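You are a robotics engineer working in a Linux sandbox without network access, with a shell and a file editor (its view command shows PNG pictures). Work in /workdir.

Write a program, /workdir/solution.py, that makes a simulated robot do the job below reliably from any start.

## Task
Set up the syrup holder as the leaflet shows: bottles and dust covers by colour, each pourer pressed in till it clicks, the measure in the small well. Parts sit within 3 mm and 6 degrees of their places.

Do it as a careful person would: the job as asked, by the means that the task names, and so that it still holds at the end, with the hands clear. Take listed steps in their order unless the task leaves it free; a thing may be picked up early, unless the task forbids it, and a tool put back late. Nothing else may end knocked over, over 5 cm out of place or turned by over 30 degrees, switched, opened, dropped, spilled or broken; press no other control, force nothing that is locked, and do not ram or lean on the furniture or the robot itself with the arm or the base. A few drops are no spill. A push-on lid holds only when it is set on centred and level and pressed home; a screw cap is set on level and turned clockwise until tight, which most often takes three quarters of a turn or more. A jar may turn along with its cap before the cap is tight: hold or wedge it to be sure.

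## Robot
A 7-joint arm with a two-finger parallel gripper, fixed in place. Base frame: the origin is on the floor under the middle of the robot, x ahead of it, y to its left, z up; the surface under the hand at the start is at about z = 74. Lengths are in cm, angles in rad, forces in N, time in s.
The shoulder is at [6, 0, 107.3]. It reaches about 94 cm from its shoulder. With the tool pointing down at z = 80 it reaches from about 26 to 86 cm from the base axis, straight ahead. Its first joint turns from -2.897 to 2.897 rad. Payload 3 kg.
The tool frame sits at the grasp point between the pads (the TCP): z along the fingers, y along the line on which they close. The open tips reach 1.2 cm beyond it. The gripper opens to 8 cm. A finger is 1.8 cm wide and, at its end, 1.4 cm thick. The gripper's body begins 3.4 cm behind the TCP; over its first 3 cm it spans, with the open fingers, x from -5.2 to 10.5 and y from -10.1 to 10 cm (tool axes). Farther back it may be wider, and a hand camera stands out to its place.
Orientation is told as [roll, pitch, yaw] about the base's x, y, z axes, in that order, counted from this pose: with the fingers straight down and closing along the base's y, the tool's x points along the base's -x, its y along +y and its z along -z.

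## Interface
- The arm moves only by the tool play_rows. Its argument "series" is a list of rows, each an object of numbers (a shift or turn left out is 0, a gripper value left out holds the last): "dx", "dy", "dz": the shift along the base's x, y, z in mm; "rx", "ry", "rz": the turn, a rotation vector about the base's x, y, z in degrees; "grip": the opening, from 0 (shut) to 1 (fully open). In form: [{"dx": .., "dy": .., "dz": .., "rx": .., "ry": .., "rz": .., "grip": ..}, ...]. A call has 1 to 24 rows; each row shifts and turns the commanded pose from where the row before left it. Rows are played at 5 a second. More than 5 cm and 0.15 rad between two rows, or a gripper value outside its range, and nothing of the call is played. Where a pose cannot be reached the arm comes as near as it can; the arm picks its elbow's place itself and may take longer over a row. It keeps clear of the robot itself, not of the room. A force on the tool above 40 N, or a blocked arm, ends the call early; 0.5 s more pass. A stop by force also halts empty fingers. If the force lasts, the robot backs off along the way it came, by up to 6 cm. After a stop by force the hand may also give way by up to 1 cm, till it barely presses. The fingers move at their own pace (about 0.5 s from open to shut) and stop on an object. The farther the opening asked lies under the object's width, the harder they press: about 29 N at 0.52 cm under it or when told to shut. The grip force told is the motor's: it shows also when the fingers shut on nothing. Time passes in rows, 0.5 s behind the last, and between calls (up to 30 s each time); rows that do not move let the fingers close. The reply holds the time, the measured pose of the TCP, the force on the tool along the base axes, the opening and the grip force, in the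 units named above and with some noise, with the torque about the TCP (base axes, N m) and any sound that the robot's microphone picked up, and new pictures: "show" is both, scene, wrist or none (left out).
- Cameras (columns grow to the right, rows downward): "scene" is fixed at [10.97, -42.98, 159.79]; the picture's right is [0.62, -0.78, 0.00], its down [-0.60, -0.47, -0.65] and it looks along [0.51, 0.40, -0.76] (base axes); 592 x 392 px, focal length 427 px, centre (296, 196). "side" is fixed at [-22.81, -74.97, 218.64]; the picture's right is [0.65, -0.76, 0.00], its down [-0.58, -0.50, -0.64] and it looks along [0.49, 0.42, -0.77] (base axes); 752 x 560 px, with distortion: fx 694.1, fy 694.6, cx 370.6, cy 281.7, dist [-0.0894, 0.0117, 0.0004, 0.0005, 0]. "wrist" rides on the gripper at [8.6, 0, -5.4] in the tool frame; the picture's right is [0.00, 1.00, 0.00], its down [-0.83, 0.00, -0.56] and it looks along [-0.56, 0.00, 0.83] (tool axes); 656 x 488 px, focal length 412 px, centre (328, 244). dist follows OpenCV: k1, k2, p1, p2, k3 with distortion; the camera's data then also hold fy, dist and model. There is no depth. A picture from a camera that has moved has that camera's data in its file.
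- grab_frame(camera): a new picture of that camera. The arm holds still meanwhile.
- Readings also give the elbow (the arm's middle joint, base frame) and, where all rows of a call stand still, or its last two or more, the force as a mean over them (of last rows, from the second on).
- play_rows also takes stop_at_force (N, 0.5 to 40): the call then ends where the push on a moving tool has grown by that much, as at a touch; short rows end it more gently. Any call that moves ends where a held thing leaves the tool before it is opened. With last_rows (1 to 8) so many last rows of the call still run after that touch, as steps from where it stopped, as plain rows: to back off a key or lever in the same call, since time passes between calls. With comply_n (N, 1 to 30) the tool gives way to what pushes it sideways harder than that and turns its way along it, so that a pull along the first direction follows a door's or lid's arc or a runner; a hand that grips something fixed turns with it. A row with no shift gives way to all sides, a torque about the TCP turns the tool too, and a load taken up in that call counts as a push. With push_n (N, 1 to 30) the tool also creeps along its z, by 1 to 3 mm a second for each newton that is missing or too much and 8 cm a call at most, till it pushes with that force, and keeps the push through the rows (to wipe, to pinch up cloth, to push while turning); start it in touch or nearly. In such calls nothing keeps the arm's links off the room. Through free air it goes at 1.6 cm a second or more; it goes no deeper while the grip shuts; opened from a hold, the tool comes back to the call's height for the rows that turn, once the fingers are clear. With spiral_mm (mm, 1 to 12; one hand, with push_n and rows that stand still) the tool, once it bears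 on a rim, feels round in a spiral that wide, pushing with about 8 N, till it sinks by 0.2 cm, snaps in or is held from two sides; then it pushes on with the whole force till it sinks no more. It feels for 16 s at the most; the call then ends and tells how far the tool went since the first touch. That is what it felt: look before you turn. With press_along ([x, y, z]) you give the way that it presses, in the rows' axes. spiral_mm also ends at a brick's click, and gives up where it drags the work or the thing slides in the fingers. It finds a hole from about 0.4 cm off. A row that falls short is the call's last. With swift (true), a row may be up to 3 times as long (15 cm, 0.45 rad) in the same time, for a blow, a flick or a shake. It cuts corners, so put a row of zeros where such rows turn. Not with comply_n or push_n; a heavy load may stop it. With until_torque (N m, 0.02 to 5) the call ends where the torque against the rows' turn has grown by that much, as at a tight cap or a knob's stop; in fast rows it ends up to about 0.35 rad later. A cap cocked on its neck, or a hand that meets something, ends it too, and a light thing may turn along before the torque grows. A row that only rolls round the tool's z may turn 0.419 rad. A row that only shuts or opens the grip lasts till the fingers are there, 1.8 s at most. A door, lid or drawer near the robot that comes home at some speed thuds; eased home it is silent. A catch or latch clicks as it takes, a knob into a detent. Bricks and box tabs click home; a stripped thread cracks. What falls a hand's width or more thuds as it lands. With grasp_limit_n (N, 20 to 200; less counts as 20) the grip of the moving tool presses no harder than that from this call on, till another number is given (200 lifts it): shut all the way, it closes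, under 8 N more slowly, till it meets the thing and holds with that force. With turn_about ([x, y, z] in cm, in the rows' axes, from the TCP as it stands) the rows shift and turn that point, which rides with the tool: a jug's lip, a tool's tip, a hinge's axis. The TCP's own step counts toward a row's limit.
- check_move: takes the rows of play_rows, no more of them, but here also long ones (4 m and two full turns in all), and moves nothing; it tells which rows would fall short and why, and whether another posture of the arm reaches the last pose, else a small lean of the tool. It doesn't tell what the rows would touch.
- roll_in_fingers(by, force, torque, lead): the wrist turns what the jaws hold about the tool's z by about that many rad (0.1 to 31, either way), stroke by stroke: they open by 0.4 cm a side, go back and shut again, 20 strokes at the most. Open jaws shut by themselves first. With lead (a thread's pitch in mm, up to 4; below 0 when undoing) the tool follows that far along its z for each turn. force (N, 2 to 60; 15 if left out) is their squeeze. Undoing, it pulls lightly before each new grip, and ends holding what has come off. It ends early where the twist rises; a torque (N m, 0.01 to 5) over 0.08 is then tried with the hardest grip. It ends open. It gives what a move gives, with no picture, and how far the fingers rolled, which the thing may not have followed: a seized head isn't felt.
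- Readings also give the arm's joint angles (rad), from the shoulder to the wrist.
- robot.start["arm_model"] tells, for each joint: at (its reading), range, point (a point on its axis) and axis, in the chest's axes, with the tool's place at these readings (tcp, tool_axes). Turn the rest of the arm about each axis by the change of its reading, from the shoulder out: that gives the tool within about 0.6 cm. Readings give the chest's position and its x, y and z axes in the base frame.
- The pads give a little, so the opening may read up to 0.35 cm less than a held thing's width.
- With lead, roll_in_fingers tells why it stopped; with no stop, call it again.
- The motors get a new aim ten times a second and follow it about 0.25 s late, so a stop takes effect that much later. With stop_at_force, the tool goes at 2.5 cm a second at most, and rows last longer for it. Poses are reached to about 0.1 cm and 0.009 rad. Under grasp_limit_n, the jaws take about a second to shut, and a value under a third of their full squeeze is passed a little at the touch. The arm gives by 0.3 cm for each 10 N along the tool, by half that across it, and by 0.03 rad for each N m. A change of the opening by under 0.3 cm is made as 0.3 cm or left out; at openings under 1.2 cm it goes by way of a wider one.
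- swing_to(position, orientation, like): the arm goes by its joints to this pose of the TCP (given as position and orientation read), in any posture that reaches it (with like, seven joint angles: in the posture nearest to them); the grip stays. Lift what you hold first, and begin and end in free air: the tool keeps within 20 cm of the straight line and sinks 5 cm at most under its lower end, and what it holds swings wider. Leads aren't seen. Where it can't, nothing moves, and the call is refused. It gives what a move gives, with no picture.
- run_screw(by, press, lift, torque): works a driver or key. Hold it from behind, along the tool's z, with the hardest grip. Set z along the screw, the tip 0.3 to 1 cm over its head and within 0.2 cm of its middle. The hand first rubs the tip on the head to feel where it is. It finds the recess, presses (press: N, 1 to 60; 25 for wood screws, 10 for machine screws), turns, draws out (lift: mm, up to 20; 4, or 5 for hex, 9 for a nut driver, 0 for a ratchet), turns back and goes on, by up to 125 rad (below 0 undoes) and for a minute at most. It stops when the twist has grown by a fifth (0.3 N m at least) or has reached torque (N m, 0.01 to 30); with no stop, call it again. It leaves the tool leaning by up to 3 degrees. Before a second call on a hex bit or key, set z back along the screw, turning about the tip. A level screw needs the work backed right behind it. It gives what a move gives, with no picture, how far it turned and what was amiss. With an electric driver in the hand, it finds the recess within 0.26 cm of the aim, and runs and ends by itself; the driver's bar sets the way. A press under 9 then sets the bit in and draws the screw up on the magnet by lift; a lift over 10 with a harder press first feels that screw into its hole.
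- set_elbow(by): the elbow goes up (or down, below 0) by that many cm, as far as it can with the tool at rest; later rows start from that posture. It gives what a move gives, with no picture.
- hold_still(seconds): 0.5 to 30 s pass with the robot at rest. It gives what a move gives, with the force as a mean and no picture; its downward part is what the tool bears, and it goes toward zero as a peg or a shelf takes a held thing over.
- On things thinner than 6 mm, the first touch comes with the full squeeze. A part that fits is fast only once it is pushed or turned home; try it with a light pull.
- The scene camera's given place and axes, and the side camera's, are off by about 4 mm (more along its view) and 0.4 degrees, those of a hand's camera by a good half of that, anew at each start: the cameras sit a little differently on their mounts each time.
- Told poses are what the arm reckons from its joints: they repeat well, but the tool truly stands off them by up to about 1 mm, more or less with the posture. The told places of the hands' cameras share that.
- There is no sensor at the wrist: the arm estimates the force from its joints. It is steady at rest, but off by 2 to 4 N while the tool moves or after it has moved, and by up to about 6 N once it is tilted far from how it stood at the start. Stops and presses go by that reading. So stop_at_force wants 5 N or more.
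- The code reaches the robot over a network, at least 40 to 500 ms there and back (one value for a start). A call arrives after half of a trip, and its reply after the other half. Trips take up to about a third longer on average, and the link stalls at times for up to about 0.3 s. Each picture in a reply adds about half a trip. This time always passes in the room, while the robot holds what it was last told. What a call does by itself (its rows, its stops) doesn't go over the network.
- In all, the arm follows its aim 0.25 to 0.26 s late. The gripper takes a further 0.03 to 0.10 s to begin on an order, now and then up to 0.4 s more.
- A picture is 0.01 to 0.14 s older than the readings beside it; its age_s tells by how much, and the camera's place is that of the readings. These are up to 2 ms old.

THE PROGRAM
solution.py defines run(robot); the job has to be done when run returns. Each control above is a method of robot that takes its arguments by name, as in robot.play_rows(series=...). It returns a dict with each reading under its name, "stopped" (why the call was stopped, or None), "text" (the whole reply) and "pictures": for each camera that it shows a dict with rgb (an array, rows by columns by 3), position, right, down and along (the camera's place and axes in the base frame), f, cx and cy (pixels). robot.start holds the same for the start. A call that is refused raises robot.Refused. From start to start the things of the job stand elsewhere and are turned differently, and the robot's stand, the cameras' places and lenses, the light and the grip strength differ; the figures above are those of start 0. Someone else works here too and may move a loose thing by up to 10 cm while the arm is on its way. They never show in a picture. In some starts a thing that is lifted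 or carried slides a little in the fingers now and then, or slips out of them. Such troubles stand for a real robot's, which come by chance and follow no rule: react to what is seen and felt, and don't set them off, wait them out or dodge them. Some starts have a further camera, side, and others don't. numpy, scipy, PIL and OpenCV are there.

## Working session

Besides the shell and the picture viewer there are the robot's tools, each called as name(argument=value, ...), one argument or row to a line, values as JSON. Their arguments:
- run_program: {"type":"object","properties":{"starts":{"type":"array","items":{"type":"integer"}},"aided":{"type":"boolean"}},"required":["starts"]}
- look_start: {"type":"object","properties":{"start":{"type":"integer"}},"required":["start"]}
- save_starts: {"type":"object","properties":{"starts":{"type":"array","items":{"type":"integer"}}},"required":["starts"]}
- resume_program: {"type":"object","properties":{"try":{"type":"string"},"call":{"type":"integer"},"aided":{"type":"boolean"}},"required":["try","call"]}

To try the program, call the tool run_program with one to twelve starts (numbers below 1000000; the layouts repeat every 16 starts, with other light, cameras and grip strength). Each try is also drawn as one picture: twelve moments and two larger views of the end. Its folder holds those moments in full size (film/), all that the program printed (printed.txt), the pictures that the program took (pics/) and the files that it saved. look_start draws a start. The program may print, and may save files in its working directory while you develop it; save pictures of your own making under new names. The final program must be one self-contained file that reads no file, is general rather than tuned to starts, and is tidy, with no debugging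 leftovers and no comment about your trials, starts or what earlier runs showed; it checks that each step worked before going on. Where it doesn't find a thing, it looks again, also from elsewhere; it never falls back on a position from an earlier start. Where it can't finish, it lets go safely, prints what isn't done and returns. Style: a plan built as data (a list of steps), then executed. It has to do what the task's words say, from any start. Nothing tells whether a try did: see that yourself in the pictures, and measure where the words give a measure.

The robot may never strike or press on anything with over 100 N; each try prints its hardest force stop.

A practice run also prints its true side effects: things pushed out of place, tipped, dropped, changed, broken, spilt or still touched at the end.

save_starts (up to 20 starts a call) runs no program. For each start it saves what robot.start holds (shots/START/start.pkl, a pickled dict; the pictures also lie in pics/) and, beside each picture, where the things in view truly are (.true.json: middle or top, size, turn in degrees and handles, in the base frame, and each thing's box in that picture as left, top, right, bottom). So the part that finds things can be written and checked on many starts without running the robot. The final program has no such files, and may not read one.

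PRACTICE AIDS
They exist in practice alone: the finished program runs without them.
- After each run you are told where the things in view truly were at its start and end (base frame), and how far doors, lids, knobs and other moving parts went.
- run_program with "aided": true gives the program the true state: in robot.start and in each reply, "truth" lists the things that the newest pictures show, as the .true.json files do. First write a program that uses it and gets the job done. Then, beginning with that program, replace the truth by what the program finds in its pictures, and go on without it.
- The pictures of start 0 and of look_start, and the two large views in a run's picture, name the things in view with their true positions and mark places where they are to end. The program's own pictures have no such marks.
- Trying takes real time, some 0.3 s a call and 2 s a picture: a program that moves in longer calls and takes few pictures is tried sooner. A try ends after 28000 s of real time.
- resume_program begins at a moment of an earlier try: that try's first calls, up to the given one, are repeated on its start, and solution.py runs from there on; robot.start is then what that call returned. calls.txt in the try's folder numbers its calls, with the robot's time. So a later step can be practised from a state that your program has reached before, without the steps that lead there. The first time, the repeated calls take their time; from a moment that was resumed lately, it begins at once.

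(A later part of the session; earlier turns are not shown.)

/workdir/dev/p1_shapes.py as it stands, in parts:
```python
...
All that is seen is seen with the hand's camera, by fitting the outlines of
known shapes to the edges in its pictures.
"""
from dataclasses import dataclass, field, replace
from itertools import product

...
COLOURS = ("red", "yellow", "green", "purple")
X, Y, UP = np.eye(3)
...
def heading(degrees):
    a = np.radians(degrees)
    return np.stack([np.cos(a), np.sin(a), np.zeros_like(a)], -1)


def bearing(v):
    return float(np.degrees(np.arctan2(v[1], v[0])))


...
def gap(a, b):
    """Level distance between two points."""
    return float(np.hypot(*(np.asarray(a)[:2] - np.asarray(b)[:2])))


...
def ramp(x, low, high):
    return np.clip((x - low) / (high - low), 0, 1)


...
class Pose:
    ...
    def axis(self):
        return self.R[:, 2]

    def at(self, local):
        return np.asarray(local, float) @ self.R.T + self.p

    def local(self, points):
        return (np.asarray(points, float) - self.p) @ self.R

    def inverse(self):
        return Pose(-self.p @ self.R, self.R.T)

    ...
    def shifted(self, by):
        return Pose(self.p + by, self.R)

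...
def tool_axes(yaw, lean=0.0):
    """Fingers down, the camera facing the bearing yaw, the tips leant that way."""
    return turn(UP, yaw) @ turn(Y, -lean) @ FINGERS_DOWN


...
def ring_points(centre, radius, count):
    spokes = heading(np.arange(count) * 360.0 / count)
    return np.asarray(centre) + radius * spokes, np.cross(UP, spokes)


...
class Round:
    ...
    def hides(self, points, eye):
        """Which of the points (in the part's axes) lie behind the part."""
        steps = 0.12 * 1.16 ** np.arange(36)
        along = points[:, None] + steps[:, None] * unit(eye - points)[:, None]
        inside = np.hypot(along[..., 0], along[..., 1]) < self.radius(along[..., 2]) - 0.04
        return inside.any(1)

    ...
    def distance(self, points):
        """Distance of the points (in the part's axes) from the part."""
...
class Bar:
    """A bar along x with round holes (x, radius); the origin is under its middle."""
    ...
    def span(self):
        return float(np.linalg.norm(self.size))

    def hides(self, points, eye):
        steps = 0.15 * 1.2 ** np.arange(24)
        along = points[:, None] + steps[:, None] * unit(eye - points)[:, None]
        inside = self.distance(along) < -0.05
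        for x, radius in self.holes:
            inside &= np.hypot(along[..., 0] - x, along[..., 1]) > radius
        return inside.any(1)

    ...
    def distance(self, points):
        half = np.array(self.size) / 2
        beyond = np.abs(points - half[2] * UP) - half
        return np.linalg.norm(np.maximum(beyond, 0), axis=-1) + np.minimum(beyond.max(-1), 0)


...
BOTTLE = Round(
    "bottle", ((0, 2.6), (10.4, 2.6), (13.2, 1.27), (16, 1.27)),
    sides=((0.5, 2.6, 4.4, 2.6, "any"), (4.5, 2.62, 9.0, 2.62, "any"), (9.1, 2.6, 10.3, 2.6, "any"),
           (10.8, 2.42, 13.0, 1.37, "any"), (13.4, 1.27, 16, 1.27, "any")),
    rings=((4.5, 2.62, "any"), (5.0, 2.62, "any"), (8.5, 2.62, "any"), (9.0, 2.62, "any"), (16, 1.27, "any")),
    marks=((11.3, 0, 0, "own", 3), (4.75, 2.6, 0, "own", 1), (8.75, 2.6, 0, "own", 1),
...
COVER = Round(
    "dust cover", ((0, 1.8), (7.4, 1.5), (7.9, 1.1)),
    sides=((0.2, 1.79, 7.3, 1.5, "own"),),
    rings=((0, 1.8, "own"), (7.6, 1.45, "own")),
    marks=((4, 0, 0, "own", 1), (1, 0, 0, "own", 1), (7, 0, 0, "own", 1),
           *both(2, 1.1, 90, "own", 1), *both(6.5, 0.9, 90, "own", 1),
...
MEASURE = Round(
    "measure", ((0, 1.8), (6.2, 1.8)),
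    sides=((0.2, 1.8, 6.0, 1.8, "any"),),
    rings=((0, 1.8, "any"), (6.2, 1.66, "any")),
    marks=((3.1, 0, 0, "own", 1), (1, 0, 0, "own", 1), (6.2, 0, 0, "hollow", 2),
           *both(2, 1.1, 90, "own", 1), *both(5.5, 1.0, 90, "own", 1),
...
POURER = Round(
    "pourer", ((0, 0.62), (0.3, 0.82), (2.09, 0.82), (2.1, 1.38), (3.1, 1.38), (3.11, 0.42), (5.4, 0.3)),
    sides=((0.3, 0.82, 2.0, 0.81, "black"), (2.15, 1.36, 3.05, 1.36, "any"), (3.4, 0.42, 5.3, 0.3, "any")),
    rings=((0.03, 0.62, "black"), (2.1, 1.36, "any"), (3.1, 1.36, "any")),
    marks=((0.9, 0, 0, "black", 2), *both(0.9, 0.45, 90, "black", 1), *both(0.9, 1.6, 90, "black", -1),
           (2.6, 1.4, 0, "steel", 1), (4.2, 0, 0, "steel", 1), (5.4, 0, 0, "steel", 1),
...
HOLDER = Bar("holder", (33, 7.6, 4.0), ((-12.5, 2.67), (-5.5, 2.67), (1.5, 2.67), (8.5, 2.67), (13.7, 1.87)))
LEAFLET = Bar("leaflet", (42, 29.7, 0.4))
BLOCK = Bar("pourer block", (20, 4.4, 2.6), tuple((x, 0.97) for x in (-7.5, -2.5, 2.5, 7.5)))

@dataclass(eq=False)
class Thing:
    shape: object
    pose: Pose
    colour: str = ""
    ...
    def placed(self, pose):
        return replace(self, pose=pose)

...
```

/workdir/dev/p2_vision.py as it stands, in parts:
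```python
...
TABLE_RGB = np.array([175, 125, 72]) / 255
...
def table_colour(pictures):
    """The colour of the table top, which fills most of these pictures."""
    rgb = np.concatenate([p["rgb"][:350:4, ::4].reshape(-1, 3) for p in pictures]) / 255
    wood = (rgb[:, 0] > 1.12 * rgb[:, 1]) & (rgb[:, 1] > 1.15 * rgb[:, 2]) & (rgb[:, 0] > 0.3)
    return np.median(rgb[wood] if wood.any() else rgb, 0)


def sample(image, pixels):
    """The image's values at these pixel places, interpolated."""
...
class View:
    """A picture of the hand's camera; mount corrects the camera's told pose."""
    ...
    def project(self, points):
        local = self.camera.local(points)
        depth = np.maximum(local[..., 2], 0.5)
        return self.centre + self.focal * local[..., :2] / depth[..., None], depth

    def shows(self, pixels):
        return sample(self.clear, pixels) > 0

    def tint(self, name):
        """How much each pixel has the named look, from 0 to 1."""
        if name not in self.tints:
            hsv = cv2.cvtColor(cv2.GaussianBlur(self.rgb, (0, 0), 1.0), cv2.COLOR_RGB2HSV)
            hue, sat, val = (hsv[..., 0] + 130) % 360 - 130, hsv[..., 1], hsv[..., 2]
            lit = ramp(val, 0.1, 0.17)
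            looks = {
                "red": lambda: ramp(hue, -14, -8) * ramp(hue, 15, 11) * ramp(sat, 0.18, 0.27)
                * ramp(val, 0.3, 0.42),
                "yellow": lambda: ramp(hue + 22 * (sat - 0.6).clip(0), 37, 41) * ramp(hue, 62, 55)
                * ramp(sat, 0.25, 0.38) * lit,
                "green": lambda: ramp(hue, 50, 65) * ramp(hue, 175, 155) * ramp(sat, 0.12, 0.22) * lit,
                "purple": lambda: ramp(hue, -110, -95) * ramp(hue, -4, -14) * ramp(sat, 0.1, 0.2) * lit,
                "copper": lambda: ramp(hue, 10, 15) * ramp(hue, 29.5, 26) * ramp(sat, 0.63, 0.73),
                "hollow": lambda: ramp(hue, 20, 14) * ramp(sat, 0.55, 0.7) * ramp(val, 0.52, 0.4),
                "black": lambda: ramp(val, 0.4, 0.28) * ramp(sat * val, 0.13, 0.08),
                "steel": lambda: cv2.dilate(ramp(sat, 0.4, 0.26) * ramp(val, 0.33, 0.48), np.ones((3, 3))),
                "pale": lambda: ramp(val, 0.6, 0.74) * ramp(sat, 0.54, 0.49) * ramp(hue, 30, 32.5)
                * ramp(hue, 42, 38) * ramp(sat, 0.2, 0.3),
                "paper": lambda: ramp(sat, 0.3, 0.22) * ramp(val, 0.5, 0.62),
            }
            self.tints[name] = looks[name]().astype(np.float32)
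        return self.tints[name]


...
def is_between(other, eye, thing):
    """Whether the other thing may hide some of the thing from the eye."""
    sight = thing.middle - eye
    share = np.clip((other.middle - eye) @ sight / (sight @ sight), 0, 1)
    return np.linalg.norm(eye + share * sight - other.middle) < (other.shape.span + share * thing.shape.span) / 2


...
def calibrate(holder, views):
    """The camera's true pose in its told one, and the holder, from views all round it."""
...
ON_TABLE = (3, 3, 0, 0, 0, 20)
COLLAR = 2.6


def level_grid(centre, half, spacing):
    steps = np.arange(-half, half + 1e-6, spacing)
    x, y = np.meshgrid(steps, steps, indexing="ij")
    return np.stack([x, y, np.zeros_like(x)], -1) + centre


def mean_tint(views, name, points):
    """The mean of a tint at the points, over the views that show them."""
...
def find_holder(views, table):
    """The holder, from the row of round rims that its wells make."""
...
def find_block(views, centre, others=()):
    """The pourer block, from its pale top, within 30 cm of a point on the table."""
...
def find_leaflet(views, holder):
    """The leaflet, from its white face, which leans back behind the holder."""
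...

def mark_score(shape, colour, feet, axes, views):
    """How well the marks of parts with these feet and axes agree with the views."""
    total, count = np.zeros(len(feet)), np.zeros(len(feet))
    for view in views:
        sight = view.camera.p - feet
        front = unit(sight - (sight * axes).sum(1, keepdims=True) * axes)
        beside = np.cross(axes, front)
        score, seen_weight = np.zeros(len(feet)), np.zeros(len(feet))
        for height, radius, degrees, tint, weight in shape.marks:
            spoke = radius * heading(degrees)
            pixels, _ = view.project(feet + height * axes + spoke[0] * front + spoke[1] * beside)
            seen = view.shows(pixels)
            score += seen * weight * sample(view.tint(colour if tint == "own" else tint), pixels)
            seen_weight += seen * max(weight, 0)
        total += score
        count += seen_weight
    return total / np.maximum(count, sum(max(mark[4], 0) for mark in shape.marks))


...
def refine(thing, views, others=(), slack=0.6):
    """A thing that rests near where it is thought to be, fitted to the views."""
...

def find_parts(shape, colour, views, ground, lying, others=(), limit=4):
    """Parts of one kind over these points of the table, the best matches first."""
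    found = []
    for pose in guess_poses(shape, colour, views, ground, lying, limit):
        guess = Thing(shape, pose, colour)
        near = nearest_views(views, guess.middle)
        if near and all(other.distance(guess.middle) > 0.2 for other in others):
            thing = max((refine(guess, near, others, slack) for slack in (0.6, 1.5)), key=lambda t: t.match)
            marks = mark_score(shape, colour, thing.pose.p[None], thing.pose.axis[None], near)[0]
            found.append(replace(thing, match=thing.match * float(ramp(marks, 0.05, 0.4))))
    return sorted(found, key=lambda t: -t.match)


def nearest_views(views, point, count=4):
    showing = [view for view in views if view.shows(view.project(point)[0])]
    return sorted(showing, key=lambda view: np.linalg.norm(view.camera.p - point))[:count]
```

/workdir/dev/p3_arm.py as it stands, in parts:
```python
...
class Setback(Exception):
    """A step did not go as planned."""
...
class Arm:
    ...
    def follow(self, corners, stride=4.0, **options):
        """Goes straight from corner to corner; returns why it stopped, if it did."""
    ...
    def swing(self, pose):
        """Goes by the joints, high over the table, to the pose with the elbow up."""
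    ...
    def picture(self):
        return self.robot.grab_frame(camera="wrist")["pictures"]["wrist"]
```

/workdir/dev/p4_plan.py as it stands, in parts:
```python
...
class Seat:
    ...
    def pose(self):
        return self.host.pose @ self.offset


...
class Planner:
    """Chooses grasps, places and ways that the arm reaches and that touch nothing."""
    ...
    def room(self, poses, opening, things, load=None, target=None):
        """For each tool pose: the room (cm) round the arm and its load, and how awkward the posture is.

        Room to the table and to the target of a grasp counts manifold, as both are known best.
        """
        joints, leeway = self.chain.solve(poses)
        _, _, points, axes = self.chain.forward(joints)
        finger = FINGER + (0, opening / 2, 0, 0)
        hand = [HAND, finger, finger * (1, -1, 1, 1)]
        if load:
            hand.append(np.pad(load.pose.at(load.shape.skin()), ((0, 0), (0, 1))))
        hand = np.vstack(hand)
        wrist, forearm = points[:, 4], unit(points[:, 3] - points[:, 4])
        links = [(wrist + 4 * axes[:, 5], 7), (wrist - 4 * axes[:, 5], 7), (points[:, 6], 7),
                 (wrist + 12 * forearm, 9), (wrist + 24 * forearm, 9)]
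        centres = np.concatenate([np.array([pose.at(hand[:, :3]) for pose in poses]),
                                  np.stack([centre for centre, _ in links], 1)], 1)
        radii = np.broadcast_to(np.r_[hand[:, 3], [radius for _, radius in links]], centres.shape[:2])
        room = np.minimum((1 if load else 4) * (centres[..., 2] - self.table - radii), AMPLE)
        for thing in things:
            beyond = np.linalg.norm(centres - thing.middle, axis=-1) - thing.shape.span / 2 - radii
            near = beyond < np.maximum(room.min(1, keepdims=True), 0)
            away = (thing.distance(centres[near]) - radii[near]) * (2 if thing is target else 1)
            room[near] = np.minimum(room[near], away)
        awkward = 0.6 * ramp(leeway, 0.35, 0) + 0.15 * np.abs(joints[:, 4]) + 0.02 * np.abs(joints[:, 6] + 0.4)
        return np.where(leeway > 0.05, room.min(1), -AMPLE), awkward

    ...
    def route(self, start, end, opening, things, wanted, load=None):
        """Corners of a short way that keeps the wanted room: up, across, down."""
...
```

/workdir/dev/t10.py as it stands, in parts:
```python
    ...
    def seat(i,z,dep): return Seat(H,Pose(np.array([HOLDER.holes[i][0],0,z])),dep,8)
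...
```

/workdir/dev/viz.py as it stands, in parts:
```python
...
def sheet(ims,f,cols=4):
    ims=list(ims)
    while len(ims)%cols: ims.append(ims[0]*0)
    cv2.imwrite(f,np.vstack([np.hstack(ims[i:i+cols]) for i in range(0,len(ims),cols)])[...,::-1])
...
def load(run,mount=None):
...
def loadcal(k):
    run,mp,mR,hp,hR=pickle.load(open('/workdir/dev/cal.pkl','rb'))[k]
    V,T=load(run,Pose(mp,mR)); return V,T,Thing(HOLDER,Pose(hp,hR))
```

```bash
cd /workdir; python3 - <<'E'
import re
s=open('dev/p4_plan.py').read()
s=s.replace("""links = [(wrist + 4 * axes[:, 5], 7), (wrist - 4 * axes[:, 5], 7), (points[:, 6], 7),""","""links = [(wrist + 4 * axes[:, 5], 7), (wrist - 4 * axes[:, 5], 7), (points[:, 6] - 12 * axes[:, 6], 6),""")
open('dev/p4_plan.py','w').write(s)
s=open('dev/p2_vision.py').read()
s+='''

def in_sight(thing, view, others):
    """Whether the view would show most of the thing, near enough to tell."""
    points, eye = thing.pose.at(thing.shape.skin()), view.camera.p
    seen = view.shows(view.project(points)[0])
    for other in others:
        if other is not thing and seen.any() and is_between(other, eye, thing):
            seen &= ~other.shape.hides(other.pose.local(points), other.pose.local(eye))
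    return seen.mean() > 0.55 and np.linalg.norm(thing.middle - eye) < 62
'''
open('dev/p2_vision.py','w').write(s)
s=open('dev/p1_shapes.py').read()
s=s.replace('''        return float(np.linalg.norm(self.size))

''','''        return float(np.linalg.norm(self.size))

    def skin(self):
        """Points all over the top."""
        return np.array(list(product(np.linspace(-0.5, 0.5, 9), (-0.5, 0.5), (1,)))) * self.size

''')
open('dev/p1_shapes.py','w').write(s)
E
cat > dev/t13.py <<'E'
import sys
for f in ('p1_shapes.py','p2_vision.py','viz.py'): exec(open('/workdir/dev/'+f).read())
W=pickle.load(open('dev/worlds.pkl','rb')); SH={s.name:s for s in (BOTTLE,COVER,MEASURE,POURER,HOLDER,BLOCK,LEAFLET)}
rng=np.random.default_rng(0); S={}
for k in range(int(sys.argv[1]),16,2):
    V,T,H=loadcal(k); O=[Thing(SH[n],Pose(p,R),c) for n,c,p,R in W[k]]
    P=[t for t in O if t.shape is POURER]; O=[t for t in O if t not in P[4:]]
    for t in O[1:2]+O[3:]:
        oth=[o for o in O if o is not t]
        for v in V[4::2]:
            for kind in (0,1):
                g=t
                if kind:
                    g=t.placed(t.pose.shifted(heading(rng.uniform(0,360))*rng.uniform(3,10)))
                    if min(o.distance(g.middle) for o in oth)<2.5: continue
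                if in_sight(g,v,oth):
                    f=refine(g,[v],oth,0.4)
                    S.setdefault((t.shape.name+('L' if t.tilt>20 else ''),kind),[]).append((f.match,gap(f.middle,g.middle)))
for key in sorted(S):
    a=np.array(S[key]); print(key,len(a),np.percentile(a[:,0],[0,2,10,50,90,98,100]),np.percentile(a[:,1],[50,90,100]))
E
(python3 dev/t13.py 0 > v/o0.txt &  python3 dev/t13.py 1 > v/o1.txt; wait); cat v/o0.txt v/o1.txt
```

```text
('bottle', 0) 57 [0.45 0.47 0.52 0.62 0.69 0.73 0.79] [0.12 0.28 0.38]
('bottle', 1) 51 [0.01 0.01 0.04 0.11 0.21 0.28 0.29] [0.2  0.47 0.87]
('dust cover', 0) 86 [0.44 0.47 0.56 0.7  0.8  0.82 0.84] [0.13 0.26 0.45]
('dust cover', 1) 57 [0.   0.   0.   0.01 0.11 0.14 0.15] [0.14 0.45 0.76]
('measure', 0) 12 [0.53 0.54 0.58 0.66 0.81 0.82 0.83] [0.17 0.33 0.45]
('measure', 1) 13 [0.02 0.02 0.02 0.06 0.11 0.15 0.17] [0.17 0.34 0.35]
('pourer', 0) 11 [0.6  0.6  0.61 0.69 0.74 0.74 0.74] [0.03 0.06 0.07]
('pourer', 1) 1 [0.03 0.03 0.03 0.03 0.03 0.03 0.03] [0.09 0.09 0.09]
('pourer block', 0) 31 [0.69 0.72 0.77 0.86 0.91 0.93 0.93] [0.03 0.08 0.11]
('pourer block', 1) 14 [0.06 0.06 0.07 0.11 0.17 0.21 0.23] [0.28 0.54 0.85]
('pourerL', 0) 97 [0.45 0.52 0.57 0.65 0.74 0.78 0.79] [0.04 0.09 0.23]
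('pourerL', 1) 43 [0.01 0.01 0.02 0.05 0.13 0.23 0.36] [0.17 0.38 0.87]
('bottle', 0) 60 [0.48 0.48 0.51 0.62 0.68 0.74 0.75] [0.1  0.21 0.39]
('bottle', 1) 55 [0.01 0.02 0.05 0.12 0.21 0.28 0.32] [0.25 0.5  0.72]
('dust cover', 0) 92 [0.46 0.49 0.54 0.71 0.8  0.82 0.84] [0.11 0.29 0.46]
('dust cover', 1) 65 [0.   0.   0.   0.01 0.12 0.16 0.17] [0.17 0.54 1.46]
('measure', 0) 8 [0.48 0.49 0.5  0.62 0.67 0.68 0.68] [0.21 0.31 0.32]
('measure', 1) 12 [0.01 0.01 0.01 0.06 0.13 0.15 0.16] [0.16 0.38 0.52]
('pourer', 0) 23 [0.6  0.61 0.63 0.67 0.74 0.76 0.76] [0.03 0.09 0.13]
('pourer', 1) 5 [0.01 0.01 0.02 0.04 0.15 0.19 0.2 ] [0.2  0.41 0.44]
('pourer block', 0) 32 [0.64 0.65 0.68 0.82 0.92 0.94 0.94] [0.02 0.07 0.12]
('pourer block', 1) 11 [0.03 0.03 0.03 0.1  0.15 0.21 0.23] [0.22 0.42 0.63]
('pourerL', 0) 89 [0.47 0.49 0.54 0.64 0.72 0.78 0.78] [0.04 0.12 0.24]
('pourerL', 1) 32 [0.01 0.01 0.01 0.03 0.14 0.21 0.25] [0.17 0.49 0.8 ]
```

```bash
cd /workdir; cat > dev/p5_scene.py <<'E'
# ------------------------------------------------------------------- scene

KIT = ([(BOTTLE, colour) for colour in COLOURS] + [(COVER, colour) for colour in COLOURS]
       + [(MEASURE, "copper")] + [(POURER, "")] * 4)
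TABLE_GUESS = 74.0
SURE, LIKELY, FAINT = 0.44, 0.35, 0.15

# Rounds of looks for the holder: (distance from the base, bearings).
SWEEPS = ((55, (48, 16, -16, -48)), (48, (-80, -32, 0, 32, 80)))
# Rounds of looks for the parts: (x, y in the holder's axes, yaw, lean, distance).
SURVEYS = (
    ((28, 0, -20, 0, 46), (28, -2, -70, 0, 44), (0, -4, -80, 0, 40), (0, 0, 0, 0, 27), (0, -4, 90, 0, 40),
     (-28, 0, 20, 0, 46), (-28, -2, 70, 0, 44), (-20, -14, 170, -25, 40), (0, -4, 170, -25, 32),
     (20, -14, 150, -25, 40)),
    ((35, -15, -75, -15, 38), (30, 12, -30, -10, 36), (12, 6, -60, -20, 34), (12, -22, -40, -30, 36),
     (-12, -22, 40, -30, 36), (-12, 6, 60, -20, 34), (-30, 12, 30, -10, 36), (-35, -15, 75, -15, 38)))
# The neighbours' places on either side and the wall behind, in the holder's axes.
BOUNDS = ((Bar("neighbour", (40, 120, 32)), (-75, 0, 0)), (Bar("neighbour", (40, 120, 32)), (75, 0, 0)),
          (Bar("wall", (200, 10, 80)), (0, 42, 0)))


class Scene:
    """What stands where, kept up by looking with the hand's camera."""

    def __init__(self, arm):
        self.arm = arm
        self.wood, self.mount = TABLE_RGB, Pose(np.zeros(3))
        self.eye = arm.pose.inverse() @ self.view_of(arm.robot.start["pictures"]["wrist"]).told
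        self.holder = self.block = self.planner = self.bare = None
        self.fixtures, self.parts, self.wells = [], [], {}

    @property
    def things(self):
        return self.fixtures + [self.block] * bool(self.block) + self.parts

    def others(self, *these):
        return [thing for thing in self.things if thing not in these]

    def missing(self):
        wanted = list(KIT)
        for part in self.parts:
            wanted.remove((part.shape, part.colour))
        return wanted

    def forget(self, thing):
        self.parts = [part for part in self.parts if part is not thing]
        if thing is self.block:
            self.block = None

    def view_of(self, picture):
        return View(picture, self.arm.pose, self.arm.opening, self.mount, self.wood)

    def view(self):
        return self.view_of(self.arm.picture())

    def fly(self, pose):
        """Takes the empty hand to the pose, over all that may stand on the table."""
        arm, over = self.arm, Planner(self.arm.chain, self.planner.table + BOTTLE.height + 1)
        way = over.route(arm.pose, pose, 8, self.things, 3)
        if arm.follow(way):
            raise Setback("the hand met something on its way")
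        arm.straighten(self.planner.table + 42)

    def look(self, point, yaw, lean, distance):
        """A view of the point from that side (as a list, empty if the arm can't get there)."""
        over = Planner(self.arm.chain, self.planner.table + BOTTLE.height + 1)
        frames = [(tool_axes(yaw + aside, lean), distance + more) for aside in (0, 20, -20) for more in range(0, 19, 3)]
        poses = [Pose(point - axes @ self.eye.at(far * UP), axes) for axes, far in frames]
        free = over.room(poses, 8, self.things)[0] > 3
        if not free.any():
            return []
        self.fly(poses[free.argmax()])
        return [self.view()]

    def look_round(self, point, sides=(-35, 35), distance=34):
        """Views of the point from several sides, beginning where the hand is."""
        outward = bearing(point - self.arm.chain.points[0])
        yaws = sorted((outward + side for side in sides), key=lambda yaw: abs(yaw - self.arm.chain.yaw(self.arm.pose)))
        return [view for yaw in yaws for view in self.look(point, yaw, -10, distance)]

    def survey(self, looks):
        behind = bearing(self.holder.pose.R[:, 1])
        return [view for x, y, yaw, lean, distance in looks
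                for view in self.look(self.holder.pose.at((x, y, 3)), behind + yaw, lean, distance)]

    def ground(self, spacing=0.5):
        """Points all over the working area of the table."""
        grid = level_grid(np.zeros(3), 52, spacing).reshape(-1, 3)
        return self.holder.pose.at(grid[(grid[:, 1] > -38) & (grid[:, 1] < 30)])

    def explore(self):
        """Finds the holder, gauges the camera on it, and finds all the rest."""
        arm = self.arm
        if arm.follow([arm.pose.shifted((TABLE_GUESS + 42 - arm.pose.p[2]) * UP)]):
            raise Setback("the hand could not be raised")
        for distance, bearings in SWEEPS:
            shots = []
            for yaw in sorted(bearings, key=lambda yaw: -yaw * arm.pose.p[1]):
                arm.swing(Pose(distance * heading(yaw) + (TABLE_GUESS + 44) * UP, tool_axes(yaw, -12)))
                shots.append((arm.picture(), arm.pose, arm.opening))
            self.wood = table_colour([shot[0] for shot in shots])
            views = [View(*shot, self.mount, self.wood) for shot in shots]
            self.holder = find_holder(views, TABLE_GUESS)
            if self.holder.match > LIKELY:
                break
        else:
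            raise Setback("the holder was not found")
        self.planner = Planner(arm.chain, TABLE_GUESS)
        bounds = [Thing(bar, self.holder.pose @ Pose(np.array(at, float))) for bar, at in BOUNDS]
        self.fixtures = [self.holder, find_leaflet(views, self.holder), *bounds]
        views += self.survey(SURVEYS[0])
        self.mount, self.holder = calibrate(self.holder, views)
        self.planner = Planner(arm.chain, self.holder.pose.p[2])
        self.fixtures = [self.holder, find_leaflet(views, self.holder), *bounds]
        self.wells = well_colours(self.holder, views)
        self.bare = bare_spots(self.ground(3.0), views)
        self.find_missing(views, self.ground())
        self.search(rounds=SURVEYS[1:])

    def find_missing(self, views, ground):
        """Looks for what is missing over the ground in these views, and closer where in doubt."""
        if not self.block:
            block = find_block(views, ground.mean(0), self.things)
            self.block = block if block.match > SURE else None
        for sure in (True, False):
            for shape, colour in dict.fromkeys(self.missing()):
                guesses = [*self.standing_guesses(shape, colour, views, ground)]
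                if shape is POURER or not guesses or guesses[0].match < SURE:
                    guesses += find_parts(shape, colour, views, ground, True, self.things, 14 if shape is POURER else 4)
                for rank, guess in enumerate(sorted(guesses, key=lambda thing: -thing.match)):
                    if (shape, colour) in self.missing() and self.has_room(guess):
                        if not sure and guess.match > FAINT and rank < 4:
                            guess = appraise(guess, self.look_round(guess.middle, (-50, 0, 50), 26), self.things)
                        if guess.match > (SURE if sure else LIKELY) and self.has_room(guess):
                            self.parts.append(guess)

    def standing_guesses(self, shape, colour, views, ground):
        if shape is not POURER:
            return find_parts(shape, colour, views, ground, False, self.things)
        guesses = [Thing(POURER, seat.pose) for seat in block_seats(self.block)]
        return [refine(guess, near, self.things, 0.3) for guess in guesses
                if (near := nearest_views(views, guess.middle))]

    def has_room(self, part):
        """Whether no known part lies where this one would."""
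        spine = part.pose.at(np.outer((0.2, 0.4, 0.6), part.shape.height * UP))
        return all(other.distance(spine).min() > 0.2 for other in self.parts)

    def verdict(self, thing, views):
        """The thing as the views show it (its match is 0 if it has moved), or None if they can't tell."""
        showing = [view for view in views if in_sight(thing, view, self.things)]
        if not showing:
            return None
        seen = refine(thing, nearest_views(showing, thing.middle, 3) or showing, self.others(thing), 0.4)
        return seen if gap(seen.middle, thing.middle) < 1.2 else replace(seen, match=0)

    def confirm(self, things, views):
        """Checks the things against the views, and closer where in doubt; forgets and returns those gone."""
        gone = []
        for thing in things:
            seen = self.verdict(thing, views)
            if seen and seen.match < LIKELY:
                seen = self.verdict(thing, self.look_round(thing.middle, (-60, 0, 60), 28))
                if not seen or seen.match < LIKELY:
                    gone.append(thing)
                    self.forget(thing)
                elif not self.is_seated(thing):
                    thing.pose = seen.pose
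        return gone

    def is_seated(self, thing):
        return self.holder.distance(thing.pose.p * (1, 1, 0) + (self.planner.table + 1) * UP) < 0

    def loose(self):
        return [thing for thing in self.others(*self.fixtures) if not self.is_seated(thing)]

    def search(self, near=(), rounds=SURVEYS):
        """Looks for what is missing: round the given points first, then all over the table."""
        for point in near:
            if self.missing() or not self.block:
                point = np.r_[point[:2], self.planner.table + 3]
                views = self.look_round(point, (-75, -25, 25, 75), 38)
                self.confirm(self.loose(), views)
                ground = self.ground()
                self.find_missing(views, ground[np.linalg.norm(ground - point, axis=1) < 20])
        for looks in rounds:
            if self.missing() or not self.block:
                views = self.survey(looks)
                self.confirm(self.loose(), views)
                self.find_missing(views, self.ground())
E
python3 - <<'E'
s=open('/workdir/dev/p2_vision.py').read()
s=s.replace('''            thing = max((refine(guess, near, others, slack) for slack in (0.6, 1.5)), key=lambda t: t.match)
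            marks = mark_score(shape, colour, thing.pose.p[None], thing.pose.axis[None], near)[0]
            found.append(replace(thing, match=thing.match * float(ramp(marks, 0.05, 0.4))))
''','''            found.append(appraise(guess, near, others))
''')
s=s.replace('''def find_parts(shape''','''def appraise(guess, views, others):
    """A guess at a part, fitted; its match is high only if its marks show, too."""
    if not views:
        return replace(guess, match=0)
    thing = max((refine(guess, views, others, slack) for slack in (0.6, 1.5)), key=lambda t: t.match)
    marks = mark_score(thing.shape, thing.colour, thing.pose.p[None], thing.pose.axis[None], views)[0]
    return replace(thing, match=thing.match * float(ramp(marks, 0.05, 0.4)))


def find_parts(shape''')
s=s.replace('''                "paper": lambda''','''                "wood": lambda: ramp(hue, 20, 25) * ramp(hue, 42, 37) * ramp(sat, 0.35, 0.45) * ramp(val, 0.3, 0.42),
                "paper": lambda''')
s=s.replace('''def mark_score(''','''def well_colours(holder, views):
    """The x of the well for each colour, read off the wells' floors."""
    wells = [x for x, _ in HOLDER.holes[:4]]
    shares = np.zeros((4, 4))
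    for (w, x), view in product(enumerate(wells), views):
        floor = ring_points((x, 0, WELL_FLOOR), 1.3, 8)[0]
        pixels, _ = view.project(holder.pose.at(floor))
        seen = view.shows(pixels) & ~HOLDER.hides(floor, holder.pose.local(view.camera.p))
        shares[w] += [(seen * sample(view.tint(colour), pixels)).sum() for colour in COLOURS]
    order = max(permutations(range(4)), key=lambda order: np.sqrt(shares[order, range(4)]).sum())
    return {colour: wells[w] for colour, w in zip(COLOURS, order)}


def bare_spots(ground, views):
    """Those of the points round which the views show the table top."""
    round_about = ground[:, None] + ring_points(np.zeros(3), 7, 12)[0]
    return ground[mean_tint(views, "wood", round_about).min(1) > 0.3]


def mark_score(''')
s=s.replace('COLLAR = 2.6\n','')
open('/workdir/dev/p2_vision.py','w').write(s)
s=open('/workdir/dev/p1_shapes.py').read()
s=s.replace('from itertools import product','from itertools import permutations, product')
s=s.replace('''

@dataclass(eq=False)
class Thing''','''WELL_FLOOR = 0.8
COLLAR = 2.6


@dataclass(eq=False)
class Thing''')
open('/workdir/dev/p1_shapes.py','w').write(s)
E
cat > dev/t14.py <<'E'
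import sys
for f in ('p1_shapes.py','p2_vision.py','viz.py'): exec(open('/workdir/dev/'+f).read())
ims=[]
for k in range(16):
    V,T,H=loadcal(k)
    g=level_grid(np.zeros(3),70,0.4); G=H.pose.at(g)
    im=np.zeros(G.shape); n=np.zeros(G.shape[:2]); 
    for v in V:
        px,_=v.project(G); s=v.shows(px); im+=s[...,None]*sample(v.rgb,px); n+=s
    im=(np.clip(im/np.maximum(n,1)[...,None],0,1)*255).astype('u1').copy()
    gr=level_grid(np.zeros(3),52,3).reshape(-1,3); gr=H.pose.at(gr[(gr[:,1]>-38)&(gr[:,1]<30)])
    for p in H.pose.local(bare_spots(gr,V)): cv2.circle(im,(int((p[1]+70)/.4),int((p[0]+70)/.4)),1,(0,255,0),-1)
    cv2.line(im,(int(107/.4),0),(int(107/.4),350),(0,0,255),1)
    ims.append(np.rot90(im)[50:300])
    print(k,list(well_colours(H,V).values()))
sheet(ims,'v/a.png',4)
E
python3 dev/t14.py
```

```text
0 [-12.5, -5.5, 1.5, 8.5]
1 [-12.5, -5.5, 1.5, 8.5]
2 [-12.5, -5.5, 1.5, 8.5]
3 [-12.5, -5.5, 1.5, 8.5]
4 [-12.5, -5.5, 1.5, 8.5]
5 [-12.5, -5.5, 1.5, 8.5]
6 [-12.5, -5.5, 1.5, 8.5]
7 [-12.5, -5.5, 1.5, 8.5]
8 [-12.5, -5.5, 1.5, 8.5]
9 [-12.5, -5.5, 1.5, 8.5]
10 [-12.5, -5.5, 1.5, 8.5]
11 [-12.5, -5.5, 1.5, 8.5]
12 [-12.5, -5.5, 1.5, 8.5]
13 [-12.5, -5.5, 1.5, 8.5]
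14 [-12.5, -5.5, 1.5, 8.5]
15 [-12.5, -5.5, 1.5, 8.5]
```

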